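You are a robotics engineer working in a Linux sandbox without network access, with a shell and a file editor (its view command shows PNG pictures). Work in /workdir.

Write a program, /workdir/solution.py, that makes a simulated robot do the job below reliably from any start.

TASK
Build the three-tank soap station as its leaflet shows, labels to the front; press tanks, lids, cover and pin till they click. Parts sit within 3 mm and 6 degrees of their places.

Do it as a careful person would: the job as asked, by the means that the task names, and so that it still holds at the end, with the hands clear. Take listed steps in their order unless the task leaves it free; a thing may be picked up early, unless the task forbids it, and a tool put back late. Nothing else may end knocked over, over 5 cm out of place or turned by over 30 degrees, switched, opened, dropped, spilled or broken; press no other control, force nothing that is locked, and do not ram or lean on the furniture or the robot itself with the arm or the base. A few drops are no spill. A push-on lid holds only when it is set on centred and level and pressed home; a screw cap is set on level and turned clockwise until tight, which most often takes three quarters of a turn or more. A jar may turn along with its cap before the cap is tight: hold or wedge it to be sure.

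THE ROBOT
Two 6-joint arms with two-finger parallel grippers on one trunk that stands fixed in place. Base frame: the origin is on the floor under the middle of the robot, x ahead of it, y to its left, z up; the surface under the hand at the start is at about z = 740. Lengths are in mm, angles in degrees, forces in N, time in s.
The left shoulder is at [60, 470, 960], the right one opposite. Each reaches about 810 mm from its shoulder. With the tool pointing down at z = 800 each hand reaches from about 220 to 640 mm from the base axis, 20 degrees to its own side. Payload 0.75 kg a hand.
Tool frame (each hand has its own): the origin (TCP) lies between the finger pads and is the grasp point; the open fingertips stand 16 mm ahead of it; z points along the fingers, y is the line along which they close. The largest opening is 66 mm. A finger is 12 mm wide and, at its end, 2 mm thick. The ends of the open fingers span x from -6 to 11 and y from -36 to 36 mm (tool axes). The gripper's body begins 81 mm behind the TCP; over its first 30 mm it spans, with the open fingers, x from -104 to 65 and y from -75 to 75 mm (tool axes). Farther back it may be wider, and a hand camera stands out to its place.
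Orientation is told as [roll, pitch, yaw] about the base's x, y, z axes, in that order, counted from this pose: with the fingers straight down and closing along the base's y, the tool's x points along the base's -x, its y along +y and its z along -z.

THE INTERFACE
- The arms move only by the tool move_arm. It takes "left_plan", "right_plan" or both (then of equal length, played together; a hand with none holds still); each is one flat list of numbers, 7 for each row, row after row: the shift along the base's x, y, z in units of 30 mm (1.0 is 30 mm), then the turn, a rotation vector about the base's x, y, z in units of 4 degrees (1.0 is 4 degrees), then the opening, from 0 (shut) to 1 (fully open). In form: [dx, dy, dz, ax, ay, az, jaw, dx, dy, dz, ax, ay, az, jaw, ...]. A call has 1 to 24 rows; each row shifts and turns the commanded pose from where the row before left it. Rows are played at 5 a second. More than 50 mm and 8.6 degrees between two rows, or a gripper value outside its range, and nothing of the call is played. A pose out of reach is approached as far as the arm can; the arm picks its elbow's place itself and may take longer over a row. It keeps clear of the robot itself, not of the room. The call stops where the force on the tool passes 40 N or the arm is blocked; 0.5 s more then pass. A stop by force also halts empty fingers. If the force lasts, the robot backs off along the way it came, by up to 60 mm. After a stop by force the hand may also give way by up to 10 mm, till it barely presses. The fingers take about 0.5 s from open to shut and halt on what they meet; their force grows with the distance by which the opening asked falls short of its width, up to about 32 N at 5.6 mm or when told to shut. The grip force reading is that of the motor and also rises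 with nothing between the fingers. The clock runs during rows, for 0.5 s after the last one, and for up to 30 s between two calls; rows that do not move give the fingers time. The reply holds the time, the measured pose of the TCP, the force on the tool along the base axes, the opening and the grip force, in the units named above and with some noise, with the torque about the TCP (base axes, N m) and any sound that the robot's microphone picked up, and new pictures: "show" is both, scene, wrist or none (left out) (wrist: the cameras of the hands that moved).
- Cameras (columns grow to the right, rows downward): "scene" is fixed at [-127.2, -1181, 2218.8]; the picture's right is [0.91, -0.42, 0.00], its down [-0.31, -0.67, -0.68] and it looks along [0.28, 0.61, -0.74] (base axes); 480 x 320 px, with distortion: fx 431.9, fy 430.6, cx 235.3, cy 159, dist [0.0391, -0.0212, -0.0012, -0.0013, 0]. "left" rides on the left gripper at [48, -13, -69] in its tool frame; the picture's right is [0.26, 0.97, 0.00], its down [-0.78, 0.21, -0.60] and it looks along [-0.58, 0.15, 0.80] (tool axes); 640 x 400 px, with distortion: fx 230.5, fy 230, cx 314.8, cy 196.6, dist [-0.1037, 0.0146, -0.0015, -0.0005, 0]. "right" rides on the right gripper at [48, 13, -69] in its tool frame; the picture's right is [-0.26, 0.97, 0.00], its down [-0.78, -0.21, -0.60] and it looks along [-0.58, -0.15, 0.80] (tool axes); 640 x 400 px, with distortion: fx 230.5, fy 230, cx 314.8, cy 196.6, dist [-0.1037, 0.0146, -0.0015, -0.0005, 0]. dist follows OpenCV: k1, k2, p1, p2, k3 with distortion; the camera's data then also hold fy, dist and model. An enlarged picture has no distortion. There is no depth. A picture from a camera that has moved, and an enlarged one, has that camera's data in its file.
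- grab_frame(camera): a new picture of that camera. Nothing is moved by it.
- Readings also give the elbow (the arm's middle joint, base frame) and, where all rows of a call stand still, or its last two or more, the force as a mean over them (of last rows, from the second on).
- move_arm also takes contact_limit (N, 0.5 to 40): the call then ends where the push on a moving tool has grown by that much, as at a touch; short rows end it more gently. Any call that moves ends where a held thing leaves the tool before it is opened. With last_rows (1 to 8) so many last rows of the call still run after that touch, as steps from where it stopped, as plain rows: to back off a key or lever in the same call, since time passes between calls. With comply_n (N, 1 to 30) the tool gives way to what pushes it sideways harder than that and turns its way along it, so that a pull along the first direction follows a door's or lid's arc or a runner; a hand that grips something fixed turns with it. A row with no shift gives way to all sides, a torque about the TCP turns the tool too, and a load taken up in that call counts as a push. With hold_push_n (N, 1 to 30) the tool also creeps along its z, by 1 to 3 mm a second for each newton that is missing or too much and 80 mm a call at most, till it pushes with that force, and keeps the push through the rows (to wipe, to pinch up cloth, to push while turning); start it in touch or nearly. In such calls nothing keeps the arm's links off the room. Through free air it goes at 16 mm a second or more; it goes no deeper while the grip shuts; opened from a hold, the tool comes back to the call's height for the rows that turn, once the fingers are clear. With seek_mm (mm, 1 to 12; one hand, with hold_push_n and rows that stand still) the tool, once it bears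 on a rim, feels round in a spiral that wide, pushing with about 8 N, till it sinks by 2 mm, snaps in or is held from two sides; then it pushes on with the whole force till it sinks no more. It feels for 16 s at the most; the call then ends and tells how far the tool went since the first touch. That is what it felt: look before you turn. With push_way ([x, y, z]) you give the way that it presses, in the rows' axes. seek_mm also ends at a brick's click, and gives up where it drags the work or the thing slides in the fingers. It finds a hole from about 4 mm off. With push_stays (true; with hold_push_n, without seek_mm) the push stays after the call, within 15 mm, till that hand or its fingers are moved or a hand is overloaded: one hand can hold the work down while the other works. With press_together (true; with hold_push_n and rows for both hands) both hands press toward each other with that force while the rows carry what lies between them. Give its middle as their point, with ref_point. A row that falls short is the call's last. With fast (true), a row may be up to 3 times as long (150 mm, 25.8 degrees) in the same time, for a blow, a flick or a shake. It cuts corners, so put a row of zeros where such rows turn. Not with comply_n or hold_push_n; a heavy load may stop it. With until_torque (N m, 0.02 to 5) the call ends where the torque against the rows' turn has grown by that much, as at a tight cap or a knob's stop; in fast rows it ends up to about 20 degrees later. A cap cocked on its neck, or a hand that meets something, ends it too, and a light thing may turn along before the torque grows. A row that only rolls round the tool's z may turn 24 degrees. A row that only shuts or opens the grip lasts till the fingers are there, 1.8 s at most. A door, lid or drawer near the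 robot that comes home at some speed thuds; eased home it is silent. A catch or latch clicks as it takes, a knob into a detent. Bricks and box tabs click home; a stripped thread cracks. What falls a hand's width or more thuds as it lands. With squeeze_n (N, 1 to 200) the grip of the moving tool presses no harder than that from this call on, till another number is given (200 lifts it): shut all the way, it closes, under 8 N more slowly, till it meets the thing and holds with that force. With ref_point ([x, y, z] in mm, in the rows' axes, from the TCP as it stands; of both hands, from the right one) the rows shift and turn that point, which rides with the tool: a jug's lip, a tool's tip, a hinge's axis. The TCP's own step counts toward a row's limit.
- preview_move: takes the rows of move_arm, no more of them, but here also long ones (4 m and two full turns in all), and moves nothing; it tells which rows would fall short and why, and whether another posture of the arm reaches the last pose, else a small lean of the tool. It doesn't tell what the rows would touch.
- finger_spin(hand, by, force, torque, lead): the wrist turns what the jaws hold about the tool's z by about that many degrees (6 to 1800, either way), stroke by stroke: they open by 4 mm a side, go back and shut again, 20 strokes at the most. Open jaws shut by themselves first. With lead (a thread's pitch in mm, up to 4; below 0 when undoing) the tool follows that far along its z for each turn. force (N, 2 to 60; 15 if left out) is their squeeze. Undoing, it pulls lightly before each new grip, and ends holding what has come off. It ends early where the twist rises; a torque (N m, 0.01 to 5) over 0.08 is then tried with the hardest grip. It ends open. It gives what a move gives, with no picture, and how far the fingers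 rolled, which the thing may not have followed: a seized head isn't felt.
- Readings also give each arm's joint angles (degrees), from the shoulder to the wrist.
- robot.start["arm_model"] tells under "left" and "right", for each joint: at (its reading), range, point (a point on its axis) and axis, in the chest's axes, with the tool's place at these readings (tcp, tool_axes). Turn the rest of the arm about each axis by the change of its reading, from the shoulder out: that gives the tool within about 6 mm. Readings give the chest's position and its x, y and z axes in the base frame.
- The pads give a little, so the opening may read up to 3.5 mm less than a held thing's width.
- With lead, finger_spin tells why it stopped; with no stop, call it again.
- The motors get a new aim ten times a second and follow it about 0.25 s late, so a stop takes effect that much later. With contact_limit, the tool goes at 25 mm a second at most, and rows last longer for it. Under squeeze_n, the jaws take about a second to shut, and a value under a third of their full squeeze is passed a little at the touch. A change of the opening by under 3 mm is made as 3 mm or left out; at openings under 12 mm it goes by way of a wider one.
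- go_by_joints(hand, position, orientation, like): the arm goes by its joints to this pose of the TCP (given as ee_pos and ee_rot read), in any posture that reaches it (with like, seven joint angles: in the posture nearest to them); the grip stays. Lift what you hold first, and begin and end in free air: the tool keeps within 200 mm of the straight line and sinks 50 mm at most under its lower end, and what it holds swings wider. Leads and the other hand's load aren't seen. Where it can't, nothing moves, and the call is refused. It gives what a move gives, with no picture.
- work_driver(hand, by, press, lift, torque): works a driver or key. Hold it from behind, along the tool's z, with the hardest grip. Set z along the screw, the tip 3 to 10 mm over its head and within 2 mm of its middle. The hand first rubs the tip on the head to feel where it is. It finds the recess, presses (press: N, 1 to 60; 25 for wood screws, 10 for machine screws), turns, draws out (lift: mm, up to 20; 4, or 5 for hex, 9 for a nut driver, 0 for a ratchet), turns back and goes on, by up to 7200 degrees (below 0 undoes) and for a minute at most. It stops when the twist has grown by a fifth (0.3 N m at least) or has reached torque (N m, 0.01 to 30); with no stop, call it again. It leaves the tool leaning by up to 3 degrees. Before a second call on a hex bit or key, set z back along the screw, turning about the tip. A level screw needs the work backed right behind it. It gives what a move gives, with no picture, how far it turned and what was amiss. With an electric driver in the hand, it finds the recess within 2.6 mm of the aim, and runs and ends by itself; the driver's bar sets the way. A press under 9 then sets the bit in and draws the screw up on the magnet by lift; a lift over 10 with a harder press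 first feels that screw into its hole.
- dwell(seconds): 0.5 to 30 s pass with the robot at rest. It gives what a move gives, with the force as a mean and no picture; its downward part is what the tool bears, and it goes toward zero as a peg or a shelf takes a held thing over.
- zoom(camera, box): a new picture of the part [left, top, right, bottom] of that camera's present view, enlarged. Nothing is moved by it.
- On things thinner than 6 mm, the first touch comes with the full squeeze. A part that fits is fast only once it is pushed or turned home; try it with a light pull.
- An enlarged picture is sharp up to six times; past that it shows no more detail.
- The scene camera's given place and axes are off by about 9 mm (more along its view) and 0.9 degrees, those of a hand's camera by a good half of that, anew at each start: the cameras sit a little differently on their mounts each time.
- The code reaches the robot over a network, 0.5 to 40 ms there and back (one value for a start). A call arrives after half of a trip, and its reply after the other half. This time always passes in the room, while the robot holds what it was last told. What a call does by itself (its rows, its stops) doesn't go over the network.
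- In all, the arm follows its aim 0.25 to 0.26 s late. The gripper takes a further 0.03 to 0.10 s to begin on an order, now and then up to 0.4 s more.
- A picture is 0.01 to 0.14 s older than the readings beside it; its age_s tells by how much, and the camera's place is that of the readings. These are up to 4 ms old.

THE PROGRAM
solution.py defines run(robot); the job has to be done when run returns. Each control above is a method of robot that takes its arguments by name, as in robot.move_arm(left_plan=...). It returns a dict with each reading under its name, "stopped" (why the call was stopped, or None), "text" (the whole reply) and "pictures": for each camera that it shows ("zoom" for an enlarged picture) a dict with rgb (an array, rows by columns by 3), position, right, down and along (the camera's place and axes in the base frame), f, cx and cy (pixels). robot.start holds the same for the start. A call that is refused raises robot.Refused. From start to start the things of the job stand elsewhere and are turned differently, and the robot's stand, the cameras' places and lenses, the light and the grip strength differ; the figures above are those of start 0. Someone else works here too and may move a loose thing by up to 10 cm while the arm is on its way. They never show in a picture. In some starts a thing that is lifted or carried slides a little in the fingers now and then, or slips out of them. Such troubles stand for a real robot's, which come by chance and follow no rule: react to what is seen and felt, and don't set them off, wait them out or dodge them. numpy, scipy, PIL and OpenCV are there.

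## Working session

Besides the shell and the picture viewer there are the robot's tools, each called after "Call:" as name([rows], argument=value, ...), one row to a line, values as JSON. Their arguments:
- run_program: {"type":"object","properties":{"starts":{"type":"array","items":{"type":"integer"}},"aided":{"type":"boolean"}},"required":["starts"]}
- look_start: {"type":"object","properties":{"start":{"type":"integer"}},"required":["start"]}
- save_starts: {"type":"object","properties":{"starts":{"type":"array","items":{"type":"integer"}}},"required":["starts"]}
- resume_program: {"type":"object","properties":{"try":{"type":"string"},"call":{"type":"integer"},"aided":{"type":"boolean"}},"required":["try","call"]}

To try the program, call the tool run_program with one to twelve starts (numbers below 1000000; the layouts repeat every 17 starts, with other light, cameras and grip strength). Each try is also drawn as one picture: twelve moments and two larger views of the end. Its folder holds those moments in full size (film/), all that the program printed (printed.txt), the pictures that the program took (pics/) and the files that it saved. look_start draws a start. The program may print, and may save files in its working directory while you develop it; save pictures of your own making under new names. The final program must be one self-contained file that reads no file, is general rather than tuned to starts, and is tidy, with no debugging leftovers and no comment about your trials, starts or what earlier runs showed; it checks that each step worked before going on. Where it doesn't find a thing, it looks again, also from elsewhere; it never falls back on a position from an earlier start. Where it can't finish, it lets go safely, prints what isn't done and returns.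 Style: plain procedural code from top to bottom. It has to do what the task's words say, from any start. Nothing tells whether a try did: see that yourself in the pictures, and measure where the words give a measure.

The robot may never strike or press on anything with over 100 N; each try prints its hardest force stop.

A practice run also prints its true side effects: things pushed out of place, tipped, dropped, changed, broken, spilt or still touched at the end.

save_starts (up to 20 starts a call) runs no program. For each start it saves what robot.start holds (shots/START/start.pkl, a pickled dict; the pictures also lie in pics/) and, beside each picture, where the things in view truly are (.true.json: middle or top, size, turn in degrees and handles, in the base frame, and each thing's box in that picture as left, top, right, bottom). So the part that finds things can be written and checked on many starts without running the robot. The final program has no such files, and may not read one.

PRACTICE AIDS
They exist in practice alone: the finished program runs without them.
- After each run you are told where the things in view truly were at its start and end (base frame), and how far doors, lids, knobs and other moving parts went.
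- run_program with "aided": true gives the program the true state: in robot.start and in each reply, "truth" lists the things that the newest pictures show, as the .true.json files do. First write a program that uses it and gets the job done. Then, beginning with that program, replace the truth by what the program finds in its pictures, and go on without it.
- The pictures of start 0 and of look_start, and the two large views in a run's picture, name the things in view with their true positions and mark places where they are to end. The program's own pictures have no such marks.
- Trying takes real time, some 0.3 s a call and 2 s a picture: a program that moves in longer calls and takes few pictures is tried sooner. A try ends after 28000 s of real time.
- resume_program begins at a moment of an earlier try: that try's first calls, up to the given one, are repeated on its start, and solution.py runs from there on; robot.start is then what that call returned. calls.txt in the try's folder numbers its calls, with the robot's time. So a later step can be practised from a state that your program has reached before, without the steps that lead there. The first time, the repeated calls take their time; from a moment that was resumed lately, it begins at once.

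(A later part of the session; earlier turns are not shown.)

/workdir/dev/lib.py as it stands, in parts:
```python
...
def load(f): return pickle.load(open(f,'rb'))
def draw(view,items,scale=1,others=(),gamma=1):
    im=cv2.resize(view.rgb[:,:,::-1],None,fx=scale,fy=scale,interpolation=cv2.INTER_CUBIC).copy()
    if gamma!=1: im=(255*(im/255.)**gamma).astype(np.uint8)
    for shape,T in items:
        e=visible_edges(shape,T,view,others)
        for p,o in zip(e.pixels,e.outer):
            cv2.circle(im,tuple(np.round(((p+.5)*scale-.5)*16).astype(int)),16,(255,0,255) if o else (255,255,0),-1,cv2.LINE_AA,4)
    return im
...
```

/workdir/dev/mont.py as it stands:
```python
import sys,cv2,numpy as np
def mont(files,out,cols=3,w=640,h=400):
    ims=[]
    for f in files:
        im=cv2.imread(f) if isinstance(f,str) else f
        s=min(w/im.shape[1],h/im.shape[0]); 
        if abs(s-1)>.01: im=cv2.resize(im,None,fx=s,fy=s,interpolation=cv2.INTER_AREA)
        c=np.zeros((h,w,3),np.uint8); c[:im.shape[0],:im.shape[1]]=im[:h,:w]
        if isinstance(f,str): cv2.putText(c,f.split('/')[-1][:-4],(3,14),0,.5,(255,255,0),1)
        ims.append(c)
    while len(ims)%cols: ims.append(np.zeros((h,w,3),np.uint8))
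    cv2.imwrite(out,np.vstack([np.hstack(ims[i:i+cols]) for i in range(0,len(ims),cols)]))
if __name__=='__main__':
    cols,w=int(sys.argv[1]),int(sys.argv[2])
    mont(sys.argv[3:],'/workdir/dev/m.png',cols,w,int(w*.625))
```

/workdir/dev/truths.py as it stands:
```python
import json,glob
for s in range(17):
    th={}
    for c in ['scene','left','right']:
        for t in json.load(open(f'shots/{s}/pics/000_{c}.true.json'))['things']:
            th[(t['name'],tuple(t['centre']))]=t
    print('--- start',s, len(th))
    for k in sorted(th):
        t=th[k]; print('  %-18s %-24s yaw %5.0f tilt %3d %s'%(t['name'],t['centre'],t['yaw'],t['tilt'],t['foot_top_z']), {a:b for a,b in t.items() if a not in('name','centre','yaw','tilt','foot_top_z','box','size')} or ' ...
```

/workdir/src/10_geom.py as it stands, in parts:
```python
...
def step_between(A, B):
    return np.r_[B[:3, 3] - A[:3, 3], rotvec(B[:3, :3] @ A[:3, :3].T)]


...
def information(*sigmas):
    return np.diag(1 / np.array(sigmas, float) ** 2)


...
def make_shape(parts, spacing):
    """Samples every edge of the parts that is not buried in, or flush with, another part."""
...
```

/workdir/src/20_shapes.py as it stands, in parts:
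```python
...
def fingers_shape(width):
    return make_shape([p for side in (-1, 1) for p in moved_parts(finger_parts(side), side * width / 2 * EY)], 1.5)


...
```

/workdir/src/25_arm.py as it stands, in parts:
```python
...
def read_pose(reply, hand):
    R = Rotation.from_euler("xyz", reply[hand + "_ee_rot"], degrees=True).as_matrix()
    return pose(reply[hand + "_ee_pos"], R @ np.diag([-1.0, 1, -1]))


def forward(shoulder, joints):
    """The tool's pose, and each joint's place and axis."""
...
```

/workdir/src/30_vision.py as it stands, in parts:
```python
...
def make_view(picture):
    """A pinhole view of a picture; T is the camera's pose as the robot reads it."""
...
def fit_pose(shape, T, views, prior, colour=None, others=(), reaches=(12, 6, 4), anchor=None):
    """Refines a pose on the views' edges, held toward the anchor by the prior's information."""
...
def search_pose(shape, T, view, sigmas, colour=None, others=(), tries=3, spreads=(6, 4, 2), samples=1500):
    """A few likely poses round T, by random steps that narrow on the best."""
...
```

View /workdir/dev/scenes.png

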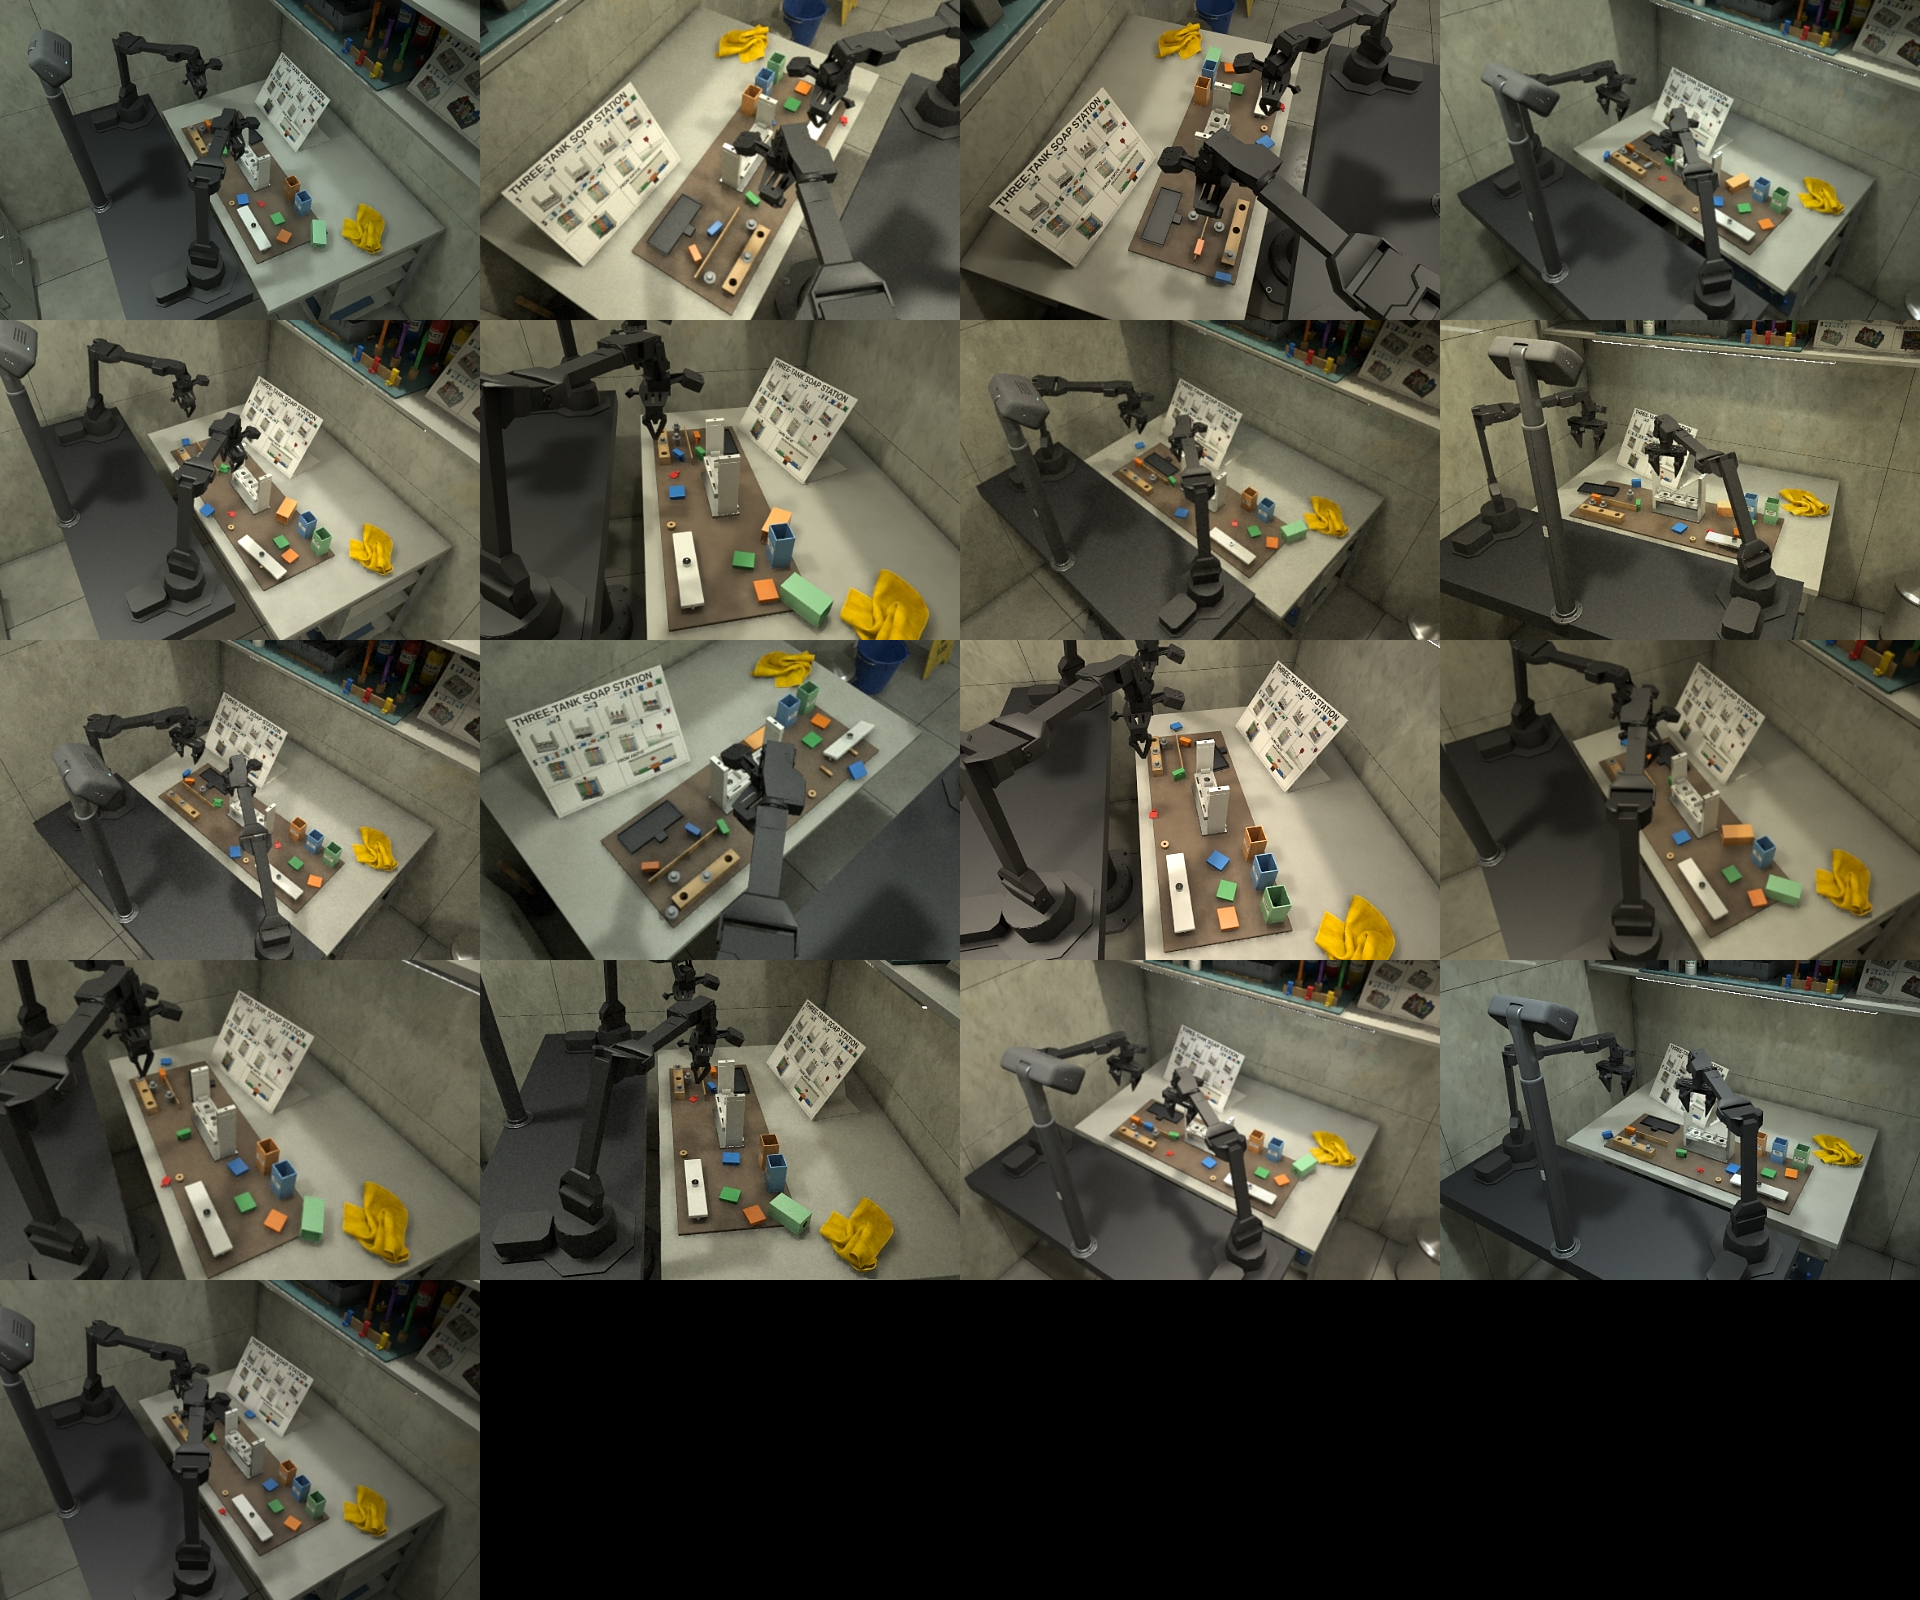

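```bash
cd /workdir; cat > dev/cal2.py <<'E'
exec(open('/workdir/dev/lib.py').read())
SH={'left':np.array([60,470,960.]),'right':np.array([60,-470,960.])}
TS,mount,out=load(sys.argv[1]+'/calfit.pkl')
def feats(h,q,prev):
    T,P,A=forward(SH[h],q)
    J=np.array([np.r_[np.cross(a,T[:3,3]-p)*DEG,a] for p,a in zip(P,A)]).T
    # gravity torque with crude masses
    pts=[((P[1]+P[2])/2,0.8),((P[2]+P[3])/2,0.7),(P[4]+0.4*(T[:3,3]-P[4]),0.9)]
    tau=np.array([sum(m*np.cross(c-P[j],[0,0,-9.81])@A[j]/1000 for k,(c,m) in enumerate(pts) if j<=[1,3,5][k]) for j in range(6)])
    return T,J,tau
for h in SH:
    D=[d for d in out if d['h']==h]
    rows=[];prev=None
    for d in D:
        T,J,tau=feats(h,d['q'],prev); sg=np.sign(d['q']-prev) if prev is not None else np.zeros(6); prev=d['q']
        e=step_between(d['Tr'],d['Tt'])
        # information of the tool pose from the fit
        Ts=d['f'].T; R=d['Tt'][:3,:3]; r=(TS[:3,3]-d['Tt'][:3,3])
        M=np.eye(6); M[:3,3:]=-np.cross(np.eye(3),r).T*DEG*-1
        M[:3,3:]=np.array([np.cross(a,r)*DEG for a in np.eye(3)]).T
        B=np.zeros((6,6)); B[:3,:3]=R.T; B[3:,3:]=R.T
        I=(B@M).T@d['f'].info@(B@M)
        C=np.linalg.inv(I+1e-6*np.eye(6))*4+np.diag([.3,.3,.3,.05,.05,.05])**2
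        W=np.linalg.cholesky(np.linalg.inv(C)).T
        tool=np.zeros((6,6)); tool[:3,:3]=R; tool[3:,3:]=R
        base=np.eye(6); base[:3,3:]=np.array([np.cross(a,T[:3,3]-SH[h])*DEG for a in np.eye(3)]).T
        rows.append(dict(e=e,W=W,off=J,sag=(J*tau)[:,[1,2,3,4]],back=J*sg,gs=(J*np.sign(tau))[:,[1,2,3,4]],tool=tool,base=base,ok=d['f'].score>.44,C=C))
    for names in (['off'],['off','sag'],['off','sag','tool'],['off','sag','back'],['off','sag','gs'],['off','sag','back','tool','base','gs']):
        R=[r for r in rows if r['ok']]
        A=[np.hstack([r[n] for n in names]) for r in R]
        w=np.ones(len(R))
        for it in range(5):
            x=np.linalg.lstsq(np.vstack([wi*r['W']@a for wi,r,a in zip(w,R,A)]+[0.1*np.eye(A[0].shape[1])]),np.r_[np.hstack([wi*r['W']@r['e'] for wi,r in zip(w,R)]),np.zeros(A[0].shape[1])],rcond=None)[0]
            res=np.array([r['e']-a@x for r,a in zip(R,A)]); c=np.array([np.linalg.norm(r['W']@e) for r,e in zip(R,res)]); w=1/np.sqrt(1+(c/np.median(c)/1.5)**2)
        print(h,names,len(R),'rms',np.sqrt(np.median(res**2,0))*1.48,'chi',np.median(c).round(1)); print('   ',x)
    print(np.median([np.sqrt(np.diag(r['C'])) for r in rows],0))
E
python3 dev/cal2.py runs/009_start1
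```

```text
left ['off'] 25 rms [5.07 2.   2.01 0.23 0.93 0.37] chi 5.4
    [ 0.91  0.24 -0.4  -0.97  2.34  1.57]
left ['off', 'sag'] 25 rms [4.66 1.88 2.17 0.27 0.86 0.43] chi 5.0
    [ 0.91  0.98 -0.24 -1.02  2.44  1.57 -0.09 -0.08 -0.38 -0.25]
left ['off', 'sag', 'tool'] 25 rms [3.85 1.3  1.78 0.25 0.77 0.36] chi 3.5
    [ 0.93  0.63 -0.83 -0.92  2.49 -4.01 -0.06  0.08 -0.25 -0.04  0.7  -0.98  0.54 -0.07  0.08  5.56]
left ['off', 'sag', 'back'] 25 rms [4.76 1.95 1.8  0.3  0.87 0.44] chi 4.9
    [ 0.89  0.87  0.01 -1.    2.46  1.52 -0.07 -0.15 -0.38 -0.3   0.03 -0.07 -0.07  0.02 -0.06  0.06]
left ['off', 'sag', 'gs'] 25 rms [4.67 1.79 2.05 0.28 0.86 0.42] chi 4.8
    [ 0.9   0.46 -0.07 -1.01  2.45  1.56 -0.08 -0.11 -0.44  0.01  0.46 -0.07  0.02 -0.08]
left ['off', 'sag', 'back', 'tool', 'base', 'gs'] 25 rms [0.5  0.48 0.81 0.11 0.09 0.07] chi 1.3
    [ 0.11 -0.14  0.11 -0.96  2.58 -2.01 -0.   -0.06 -0.09 -0.19  0.02 -0.03 -0.02  0.01  0.01 -0.    0.11 -0.57 -0.41  0.05  0.15  3.02  9.15  1.3   1.71  0.19  0.31  0.11
 -0.14  0.11  0.02  0.01]
[1.23 1.11 1.08 0.19 0.24 0.17]
right ['off'] 18 rms [1.9  1.49 1.1  0.16 0.4  0.11] chi 4.3
    [-0.08  0.2  -0.17  0.05  0.3   1.02]
right ['off', 'sag'] 18 rms [1.34 1.12 0.76 0.22 0.3  0.12] chi 3.4
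    [-0.07  0.73 -0.12  0.03  0.38  1.01 -0.09 -0.03 -0.16 -0.6 ]
right ['off', 'sag', 'tool'] 18 rms [1.48 0.66 0.91 0.07 0.4  0.07] chi 2.1
    [ 0.04  0.27  0.02 -0.16  0.33  5.45 -0.04 -0.01 -0.14 -0.13  0.47  1.36  0.8  -0.06  0.27 -4.25]
right ['off', 'sag', 'back'] 18 rms [1.12 1.19 0.81 0.21 0.31 0.15] chi 3.2
    [-0.08  0.73 -0.27  0.05  0.37  1.   -0.08  0.01 -0.12 -0.57 -0.01 -0.02  0.02  0.03  0.05  0.03]
right ['off', 'sag', 'gs'] 18 rms [1.14 1.12 0.67 0.22 0.26 0.15] chi 2.9
    [-0.11  0.34 -0.04  0.    0.36  0.98 -0.08 -0.03  0.2  -0.52  0.34 -0.04 -0.2  -0.03]
right ['off', 'sag', 'back', 'tool', 'base', 'gs'] 18 rms [0.49 0.25 0.22 0.03 0.07 0.07] chi 0.6
    [ 0.02 -0.2   0.21 -0.2   0.32  2.49  0.01 -0.01  0.02  0.04  0.01 -0.01 -0.01 -0.    0.01  0.02  0.46  0.92  0.33 -0.11  0.31 -1.33  2.69  1.64  1.48  0.01  0.32  0.02
 -0.2   0.21  0.01  0.  ]
[1.04 0.83 1.08 0.16 0.21 0.15]
```

```bash
cd /workdir; sed -i "s/for names in (.*):/for names in (['off','base'],['off','base','sag'],['off','base','tool'],['off','base','tool','sag'],['off','base','tool','back']):/" dev/cal2.py; python3 dev/cal2.py runs/009_start1; cat runs/009_start1/printed.txt | tail; tail -5 runs/009_start1/calls.txt; grep -i -c stop runs/009_start1/calls.txt
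```

```text
left ['off', 'base'] 25 rms [1.3  0.75 1.56 0.11 0.16 0.09] chi 3.2
    [ 0.27 -0.69  0.38 -0.95  2.39  1.44  7.23 -1.39  0.92  0.04  0.61  0.27]
left ['off', 'base', 'sag'] 25 rms [1.4  0.63 1.35 0.12 0.13 0.11] chi 2.1
    [ 0.22 -0.59  1.09 -0.89  2.52  1.35  7.47 -0.68  0.94  0.15  0.73  0.22 -0.02 -0.23 -0.14 -0.25]
left ['off', 'base', 'tool'] 25 rms [0.53 0.5  0.72 0.1  0.1  0.08] chi 1.2
    [ 0.13 -0.12 -0.05 -0.98  2.53 -2.37  8.71  1.71  2.37  0.12  0.24  0.13  0.15 -0.68  0.1   0.04  0.16  3.4 ]
left ['off', 'base', 'tool', 'sag'] 25 rms [0.53 0.54 0.72 0.09 0.08 0.07] chi 1.2
    [ 0.12 -0.11  0.09 -0.97  2.56 -1.74  8.81  1.61  1.99  0.15  0.31  0.12  0.12 -0.64 -0.34  0.04  0.15  2.77 -0.01 -0.04 -0.07 -0.14]
left ['off', 'base', 'tool', 'back'] 25 rms [0.54 0.55 0.69 0.11 0.1  0.08] chi 1.2
    [ 0.12 -0.13 -0.06 -1.    2.54 -2.13  8.86  1.76  2.32  0.13  0.23  0.12  0.15 -0.61  0.13  0.04  0.16  3.15  0.01 -0.03 -0.01  0.    0.02  0.  ]
[1.23 1.11 1.08 0.19 0.24 0.17]
right ['off', 'base'] 18 rms [0.4  0.62 0.47 0.11 0.16 0.08] chi 2.5
    [-0.18 -0.56  0.39 -0.18  0.31  0.71  1.87  4.31  1.19  0.18  0.65 -0.18]
right ['off', 'base', 'sag'] 18 rms [0.5  0.65 0.33 0.08 0.11 0.09] chi 2.1
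    [-0.16 -0.44  0.46 -0.16  0.35  0.72  1.5   3.67  1.37  0.05  0.76 -0.16 -0.03 -0.05 -0.19 -0.38]
right ['off', 'base', 'tool'] 18 rms [0.38 0.24 0.21 0.03 0.09 0.04] chi 0.7
    [ 0.02 -0.34  0.35 -0.19  0.32  1.92  2.48  1.51  1.52 -0.01  0.34  0.02  0.44  0.92  0.37 -0.11  0.29 -0.77]
right ['off', 'base', 'tool', 'sag'] 18 rms [0.45 0.28 0.26 0.03 0.09 0.05] chi 0.8
    [ 0.02 -0.4   0.42 -0.2   0.32  1.74  2.6   1.65  1.45  0.02  0.32  0.02  0.5   0.92  0.38 -0.1   0.29 -0.59  0.01 -0.01  0.04  0.06]
right ['off', 'base', 'tool', 'back'] 18 rms [0.48 0.24 0.21 0.03 0.06 0.06] chi 0.6
    [ 0.02 -0.34  0.35 -0.19  0.32  2.69  2.54  1.52  1.54 -0.02  0.34  0.02  0.4   0.92  0.3  -0.11  0.31 -1.54  0.01 -0.01 -0.01 -0.    0.01  0.02]
[1.04 0.83 1.08 0.16 0.21 0.15]
286 249.7 s dwell
287 249.7 s grab_frame
288 249.7 s zoom
289 250.4 s move_arm
290 252.9 s move_arm
0
```

```bash
cd /workdir; ls runs/007_start11 | tr '\n' ' '; echo; ls runs/008_start7 | tr '\n' ' '; echo; ls runs/006_start2 | tr '\n' ' '; python3 dev/truths.py | grep -v "tank stand" | awk '{$1=$1};1' | cut -c1-90 | head -60
```

```text
calls.txt cov1_0.pkl cov1_0.png cov1_w.pkl cov1_w.png cov2_0.pkl cov2_0.png cov2_1.pkl cov2_1.png cov2_w.pkl cov2_w.png film film.png lid1_0.pkl lid1_0.png lid1_w.pkl lid1_w.png pan1_0.pkl pan1_0.png pan1_w.pkl pan1_w.png pan2_0.pkl pan2_0.png pan2_w.pkl pan2_w.png pics pin1_0.pkl pin1_0.png pin1_w.pkl pin1_w.png pin2_0.pkl pin2_0.png pin2_w.pkl pin2_w.png pl1_0.pkl pl1_0.png pl1_w.pkl pl1_w.png pl2_0.pkl pl2_0.png pl2_w.pkl pl2_w.png pl3_0.pkl pl3_0.png pl3_w.pkl pl3_w.png pl4_0.pkl pl4_0.png pl4_w.pkl pl4_w.png printed.txt rack1_0.pkl rack1_0.png rack1_w.pkl rack1_w.png s1_V.pkl s1_V.png s1_mos.pkl s1_w.pkl s1_w.png s2_V.pkl s2_V.png s2_mos.pkl s2_w.pkl s2_w.png s3_V.pkl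 s3_V.png s3_mos.pkl s3_w.pkl s3_w.png s4_V.pkl s4_V.png s4_mos.pkl s4_w.pkl s4_w.png s5_V.pkl s5_V.png s5_mos.pkl s5_w.pkl s5_w.png solution.py tank1_0.pkl tank1_0.png tank1_w.pkl tank1_w.png tank2_0.pkl tank2_0.png tank2_w.pkl tank2_w.png tank3_0.pkl tank3_0.png tank3_w.pkl tank3_w.png tank4_0.pkl tank4_0.png tank4_w.pkl tank4_w.png tank5_0.pkl tank5_0.png tank5_w.pkl tank5_w.png tank6_0.pkl tank6_0.png tank6_w.pkl tank6_w.png 
calls.txt f_left_0.pkl f_left_0.png f_left_100.pkl f_left_100.png f_left_33.pkl f_left_33.png f_left_66.pkl f_left_66.png f_right_0.pkl f_right_0.png f_right_100.pkl f_right_100.png f_right_33.pkl f_right_33.png f_right_66.pkl f_right_66.png film film.png fz_left_0.pkl fz_left_0.png fz_left_100.pkl fz_left_100.png fz_left_33.pkl fz_left_33.png fz_left_66.pkl fz_left_66.png fz_right_0.pkl fz_right_0.png fz_right_100.pkl fz_right_100.png fz_right_33.pkl fz_right_33.png fz_right_66.pkl fz_right_66.png g0_1.pkl g0_1.png g180_0.pkl g180_0.png g90_0.pkl g90_0.png g90_1.pkl g90_1.png gz0_1.pkl gz0_1.png gz180_0.pkl gz180_0.png gz90_0.pkl gz90_0.png gz90_1.pkl gz90_1.png pics printed.txt solution.py 
calls.txt film film.png pics printed.txt s1_V.pkl s1_V.png s1_mos.pkl s1_w.pkl s1_w.png s2_V.pkl s2_V.png s2_mos.pkl s2_w.pkl s2_w.png s3_V.pkl s3_V.png s3_mos.pkl s3_w.pkl s3_w.png s4_V.pkl s4_V.png s4_mos.pkl s4_w.pkl s4_w.png solution.py --- start 0 16
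blue push plate [418.0, 220.0, 768.0] yaw 157 tilt 0 [750.0, 786.0]
drip pan [532.0, 196.0, 758.0] yaw -83 tilt 0 [750.0, 766.0]
gel lid [340.0, -178.0, 758.0] yaw 74 tilt 0 [750.0, 767.0]
gel tank [540.0, -330.0, 799.0] yaw -90 tilt 0 [750.0, 848.0]
green push plate [383.0, 103.0, 771.0] yaw 71 tilt 7 [750.0, 791.0]
lock pin [399.0, -226.0, 756.0] yaw 41 tilt 100 [746.0, 766.0]
lotion lid [408.0, -415.0, 758.0] yaw 35 tilt 0 [750.0, 767.0]
lotion tank [540.0, -240.0, 799.0] yaw -90 tilt 0 [750.0, 848.0]
orange push plate [383.0, 310.0, 772.0] yaw -90 tilt 1 [754.0, 790.0]
pump unit [295.0, 305.0, 778.0] yaw -90 tilt 0 [752.0, 804.0]
pump unit [329.0, 155.0, 776.0] yaw -94 tilt 0 [750.0, 802.0]
pump unit [343.0, 286.0, 776.0] yaw -89 tilt 0 [750.0, 802.0]
soap lid [425.0, -330.0, 758.0] yaw -90 tilt 0 [750.0, 767.0]
soap tank [530.0, -469.0, 774.0] yaw 152 tilt 80 [740.0, 807.0]
top cover [315.0, -330.0, 772.0] yaw -90 tilt 0 [754.0, 790.0]
--- start 1 16
blue push plate [461.0, 203.0, 768.0] yaw 77 tilt 0 [750.0, 786.0]
drip pan [559.0, 240.0, 758.0] yaw -90 tilt 0 [750.0, 766.0]
gel lid [519.0, -224.0, 758.0] yaw 39 tilt 0 [750.0, 767.0]
gel tank [590.0, -330.0, 799.0] yaw -90 tilt 0 [750.0, 848.0]
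green push plate [416.0, 68.0, 768.0] yaw -16 tilt 0 [750.0, 786.0]
lock pin [296.0, -366.0, 748.0] yaw 30 tilt 81 [734.0, 762.0]
lotion lid [475.0, -420.0, 758.0] yaw -90 tilt 0 [750.0, 767.0]
lotion tank [590.0, -240.0, 799.0] yaw -90 tilt 0 [750.0, 848.0]
orange push plate [469.0, 291.0, 768.0] yaw 148 tilt 0 [750.0, 786.0]
pump unit [345.0, 230.0, 778.0] yaw -90 tilt 0 [752.0, 804.0]
pump unit [380.0, 143.0, 776.0] yaw 62 tilt 0 [750.0, 802.0]
pump unit [401.0, 326.0, 776.0] yaw -14 tilt 0 [750.0, 802.0]
soap lid [475.0, -330.0, 758.0] yaw -90 tilt 0 [750.0, 767.0]
soap tank [590.0, -420.0, 799.0] yaw -90 tilt 0 [750.0, 848.0]
top cover [365.0, -330.0, 772.0] yaw -90 tilt 0 [754.0, 790.0]
--- start 2 16
blue push plate [348.0, 366.0, 768.0] yaw -176 tilt 0 [750.0, 786.0]
drip pan [559.0, 240.0, 758.0] yaw -90 tilt 0 [750.0, 766.0]
gel lid [324.0, -114.0, 758.0] yaw 53 tilt 0 [750.0, 767.0]
gel tank [590.0, -330.0, 799.0] yaw -90 tilt 0 [750.0, 848.0]
green push plate [433.0, 150.0, 772.0] yaw -90 tilt 1 [754.0, 790.0]
lock pin [295.0, -302.0, 748.0] yaw 33 tilt 81 [734.0, 762.0]
lotion lid [527.0, -432.0, 758.0] yaw -161 tilt 0 [750.0, 767.0]
lotion tank [590.0, -240.0, 799.0] yaw -90 tilt 0 [750.0, 848.0]
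orange push plate [433.0, 310.0, 772.0] yaw -90 tilt 1 [754.0, 790.0]
pump unit [345.0, 305.0, 778.0] yaw -90 tilt 0 [752.0, 804.0]
pump unit [395.0, 235.0, 776.0] yaw 69 tilt 0 [750.0, 802.0]
pump unit [477.0, 225.0, 776.0] yaw 94 tilt 0 [750.0, 802.0]
soap lid [475.0, -330.0, 758.0] yaw -90 tilt 0 [750.0, 767.0]
soap tank [605.0, -440.0, 773.0] yaw -178 tilt 90 [750.0, 796.0]
top cover [365.0, -330.0, 772.0] yaw -90 tilt 0 [754.0, 790.0]
--- start 3 16
blue push plate [370.0, 403.0, 768.0] yaw -148 tilt 0 [750.0, 786.0]
drip pan [609.0, 290.0, 758.0] yaw -90 tilt 0 [750.0, 766.0]
gel lid [490.0, -165.0, 758.0] yaw 34 tilt 0 [750.0, 767.0]
gel tank [640.0, -280.0, 799.0] yaw -90 tilt 0 [750.0, 848.0]
green push plate [542.0, 159.0, 768.0] yaw -79 tilt 0 [750.0, 786.0]
lock pin [440.0, 115.0, 756.0] yaw 52 tilt 100 [746.0, 766.0]
lotion lid [519.0, -386.0, 758.0] yaw 151 tilt 0 [750.0, 767.0]
lotion tank [628.0, -168.0, 773.0] yaw 76 tilt 90 [750.0, 796.0]
orange push plate [483.0, 360.0, 772.0] yaw -90 tilt 1 [754.0, 790.0]
pump unit [436.0, 357.0, 776.0] yaw 126 tilt 0 [750.0, 802.0]
pump unit [449.0, 295.0, 776.0] yaw 178 tilt 0 [750.0, 802.0]
```

```bash
cd /workdir/runs/007_start11; python3 ../../dev/mont.py 4 480 tank?_0.png lid1_0.png cov?_0.png pin?_0.png pl?_0.png pan?_0.png rack1_0.png
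```

```text
(no output)
```

View /workdir/dev/m.png

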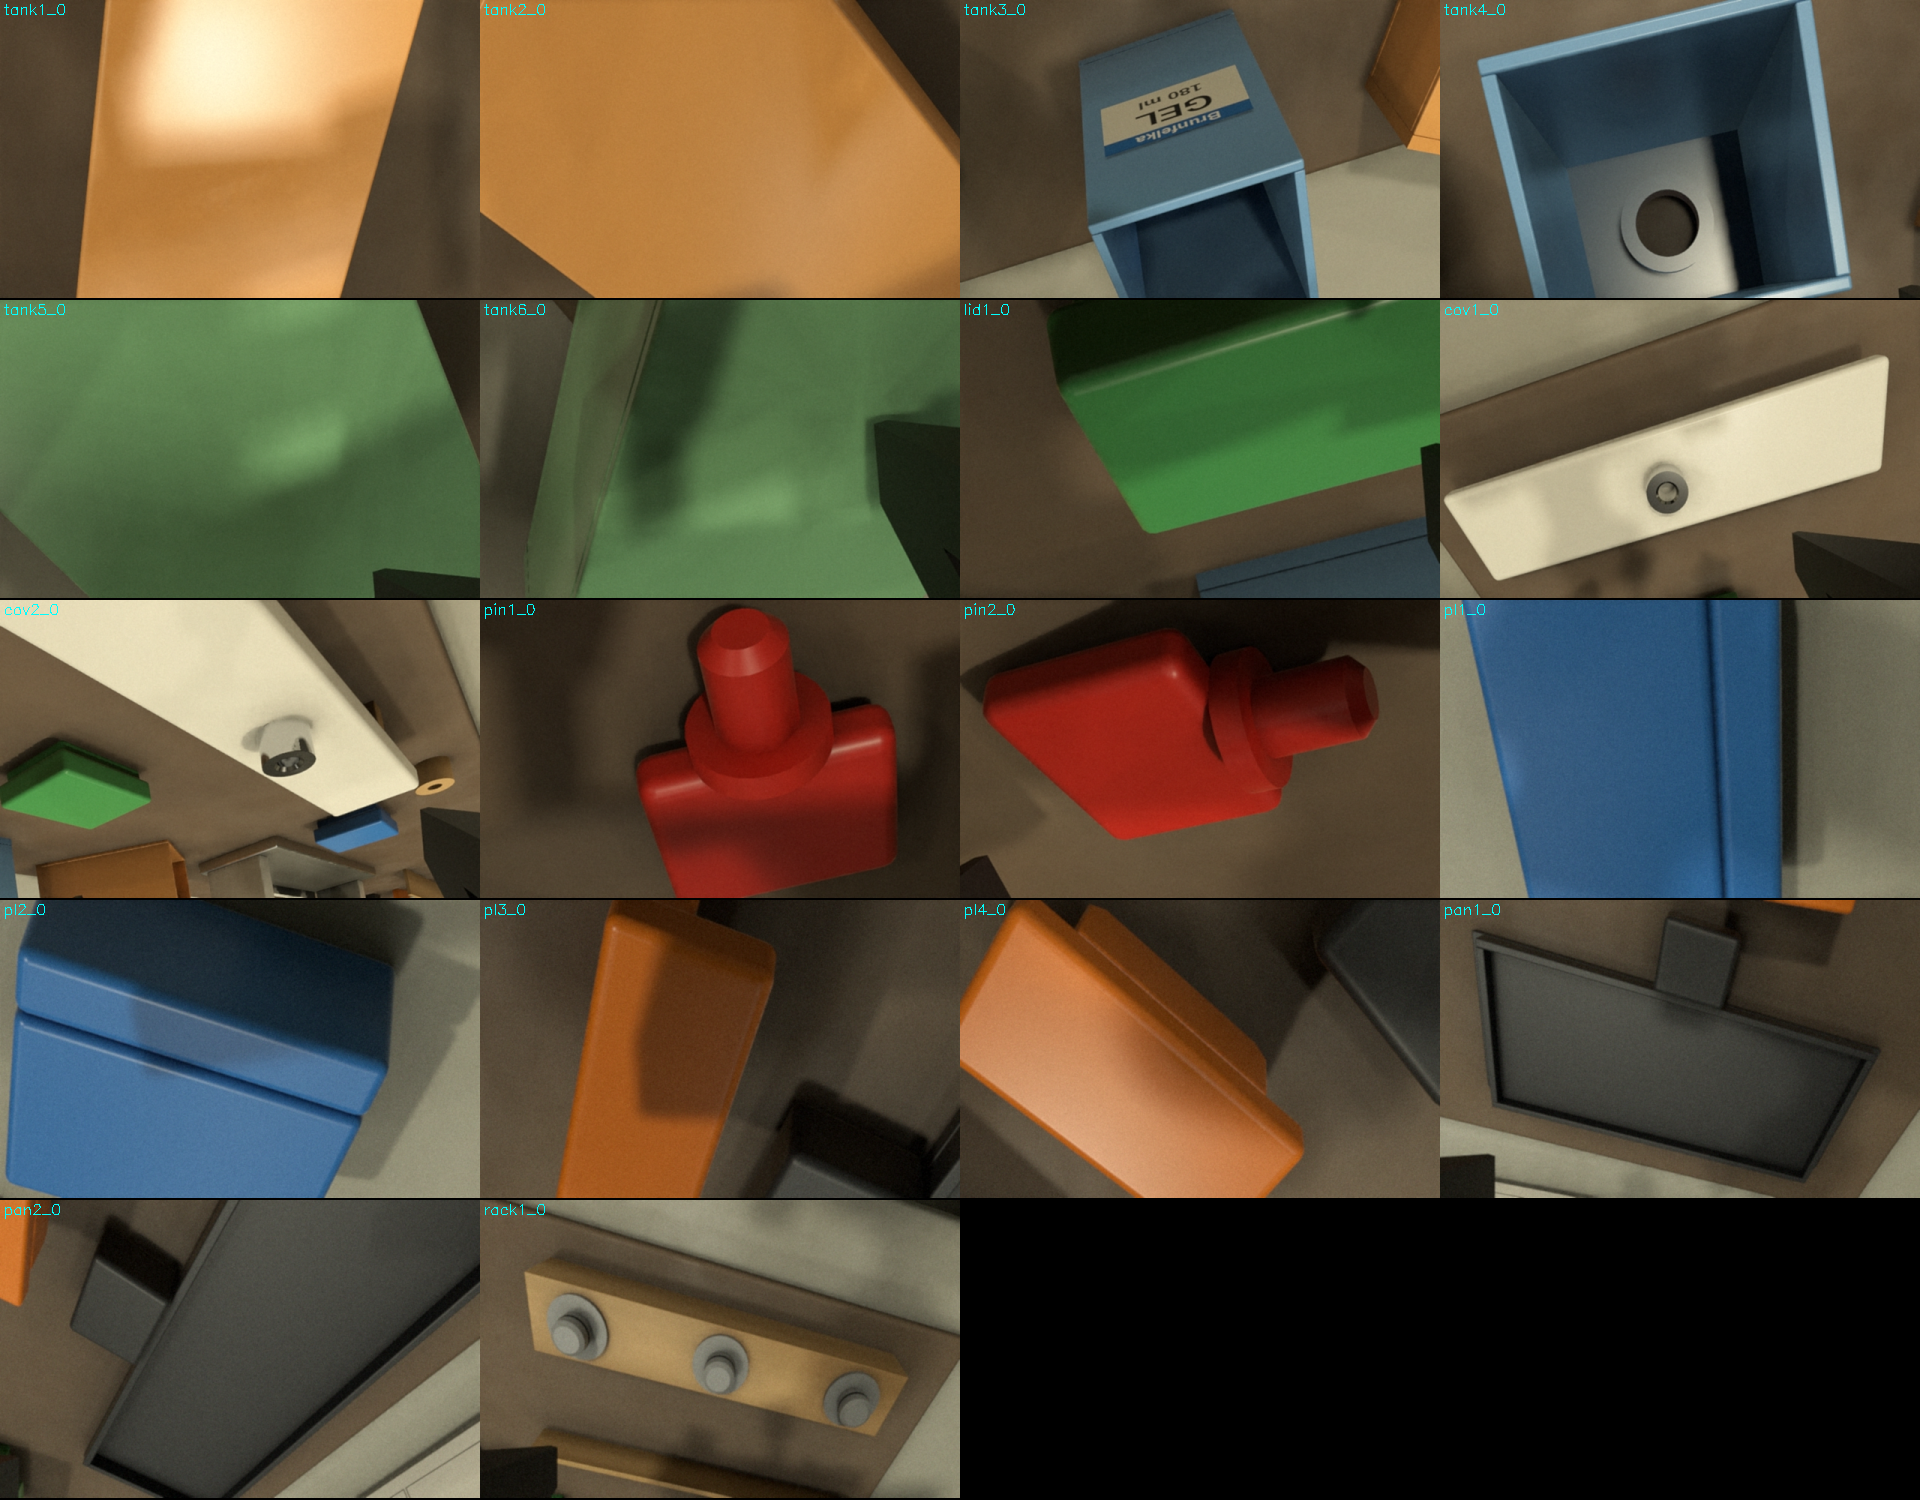

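```bash
cd /workdir/runs/008_start7; python3 ../../dev/mont.py 2 800 gz0_1.png gz180_0.png gz90_0.png gz90_1.png
```

```text
(no output)
```

View /workdir/dev/m.png

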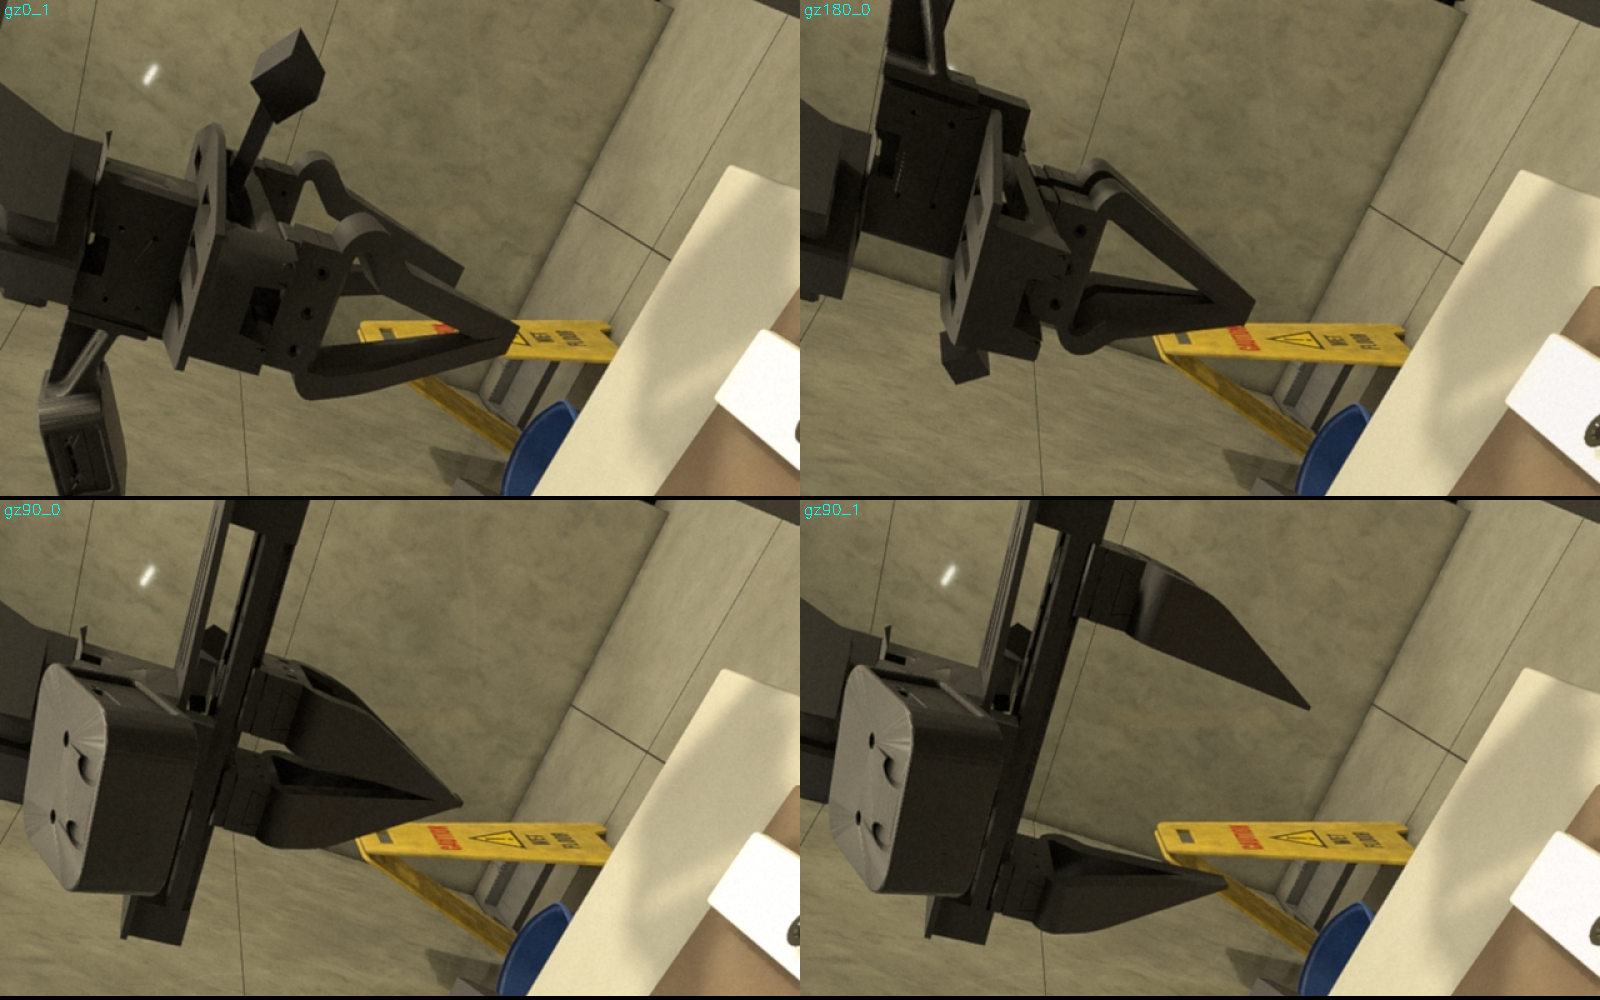

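```bash
cd /workdir; sed -n '/^def run/,$p' runs/008_start7/solution.py; cat runs/008_start7/printed.txt | head -20; cat dev/fit_finger2.py; python3 -c "
import pickle;d=pickle.load(open('runs/008_start7/g90_1.pkl','rb'));print({k:v for k,v in d.items() if k!='rgb'})"
```

```text
def run(robot):
    init(robot)
    move('right',[330,-200,1060]); move('left',[330,250,1100])
    X=[330,-200,1150]
    t,R=viewpose('left',X,[-90,0,0],330,100); print(t)
    move('left',t,R)
    for yaw,jaw in ((0,1),(90,1),(90,0),(180,0)):
        move('right',None,rpy2R([0,0,yaw]),jaw); move('right'); 
        snap('left','g%d_%d'%(yaw,jaw),[170,0,460,215])
        snap('left','gz%d_%d'%(yaw,jaw),[290,40,440,160])
    for h,y in (('left',300),('right',-450)):
        move(h,[480,y,1000],rpy2R([0,-10,0]))
        for jaw in (1,.66,.33,0):
            move(h,jaw=jaw); move(h); print(st.last[h+'_width'])
            snap(h,'f_%s_%d'%(h,jaw*100)); snap(h,'fz_%s_%d'%(h,jaw*100),[175,110,455,285])
[ 305.52006596   52.15539818 1154.65254843]
66.0
43.9
22.1
0.0
66.0
43.9
21.8
0.0
exec(open('/workdir/dev/fit_finger.py').read().split("if __name__")[0])
P=load('dev/finger.pkl'); P['xr']=-26.5
def both(m,w):
    out=[]
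    for s in(1,-1):
        for p in finger(m,s):
            pts=p.points+[0,s*w/2,0]; out.append(solid(pts) if p.planes is not None else outline(pts,(0,-s,0)))
    return out
sh=make_shape(both(Record(**P),66),1.5); obs=[]; t0=time.time()
for s in range(17):
    d=load(f'shots/{s}/start.pkl')
    for h in('left','right'):
        v=make_view(d['pictures'][h]); v.T=inv(tool(d,h))@v.T
        fs=[fit_pose(sh,T,[v],information(6,6,6,.4,.4,.4),anchor=np.eye(4)) for T in search_pose(sh,np.eye(4),v,(5,5,5,0,0,0))]
        f=max(fs,key=lambda f:f.score); obs.append(dict(T=f.T,T0=np.eye(4),views=[v],prior=information(4,4,4,.4,.4,.4)))
        if s<4: print(s,h,step_between(np.eye(4),f.T),[round(g.score,2) for g in fs])
print(time.time()-t0)
S=np.array([step_between(np.eye(4),o['T']) for o in obs]); print(S.mean(0),S.std(0),abs(S).max(0))
P,sh=fit_model(lambda m:both(m,66),P,[k for k in P if k not in('y0','xt0','zt')],obs,spacing=1.5,reaches=(4,4,3),verbose=True)
S=np.array([step_between(np.eye(4),o['T']) for o in obs]); print(S.mean(0),S.std(0),abs(S).max(0))
{'position': array([ 256.7,  120.2, 1172.3]), 'right': array([-0.2616, -0.0028, -0.9651]), 'down': array([ 0.7649,  0.6093, -0.2091]), 'along': array([ 0.5887, -0.7929, -0.1572]), 'f': 378.0, 'cx': 318.9, 'cy': 364.9, 'age_s': 0.036, 'read': {'stopped': None, 'time_s': 13.5, 'left_ee_pos': [307.4, 52.5, 1158.9], 'left_ee_rot': [-89.9, 0.3, 0.9], 'left_contact_force': [-0.9, 0.8, 0.5], 'left_mean force': [-0.57, 0.5, 1.41], 'left_moment': [0.07, -0.01, 0.08], 'left_width': 66.0, 'left_gripper_force': 0.0, 'left_joint angles': [41.7, -2.7, 0.0, 112.8, 107.4, 50.5, -26.1], 'left_elbow': [94.0, 440.0, 1262.1], 'right_ee_pos': [328.5, -201.1, 1064.8], 'right_ee_rot': [2.1, 0.1, 89.7], 'right_contact_force': [-3.3, -3.1, -3.6],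 'right_mean force': [-3.61, -3.0, -3.23], 'right_moment': [0.09, -0.07, -0.02], 'right_width': 66.0, 'right_gripper_force': 0.1, 'right_joint angles': [44.3, 5.0, 0.0, 83.0, 1.4, 93.6, -45.3], 'right_elbow': [121.0, -410.2, 1254.0], 'chest position': [-0.0, 0.1, 960.0], 'chest axes': [[1.0, 0.0, 0.0], [0.0, 1.0, 0.0], [0.0, 0.0, 1.0]]}, 'hand': 'left'}
```

```bash
cd /workdir; cat > dev/body.py <<'E'
exec(open('/workdir/dev/lib.py').read())
def body():
    return [box(-36,36,-75,75,-99,-81), box(-32,32,-26,26,-140,-99), box(31,65,-28,28,-86,-52), box(-104,-58,-24,24,-135,-95), box(-60,-30,-20,20,-140,-115), box(-32,32,-32,32,-200,-140)]
ims=[]
for n,w in(('0_1',66),('90_1',66),('180_0',0)):
    p=load(f'runs/008_start7/g{n}.pkl'); pz=load(f'runs/008_start7/gz{n}.pkl'); T=read_pose(p['read'],'right')
    vs=[make_view(p),make_view(pz)]; sh=fingers_shape(w)
    fs=[fit_pose(sh,G,vs,information(20,20,20,3,3,3),anchor=T) for G in search_pose(sh,T,vs[0],(12,12,12,2,2,2),tries=5)]
    f=max(fs,key=lambda f:f.score); print(f.score,step_between(T,f.T))
    ims.append(draw(vs[0],[(sh,f.T),(make_shape(body(),2),f.T)],1.5,gamma=.6)[:, 100:800])
mont(ims,'dev/m.png',3,660,680)
E
python3 dev/body.py
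```

```text
0.31373773558920165 [-7.04  2.69  8.36  4.6  -0.98  0.54]
0.3330208359561993 [-4.32 -8.27  1.81 -2.59 -1.81 -0.26]
0.38267292032121475 [-7.83  8.43  8.36  4.52 -4.16  4.29]
```

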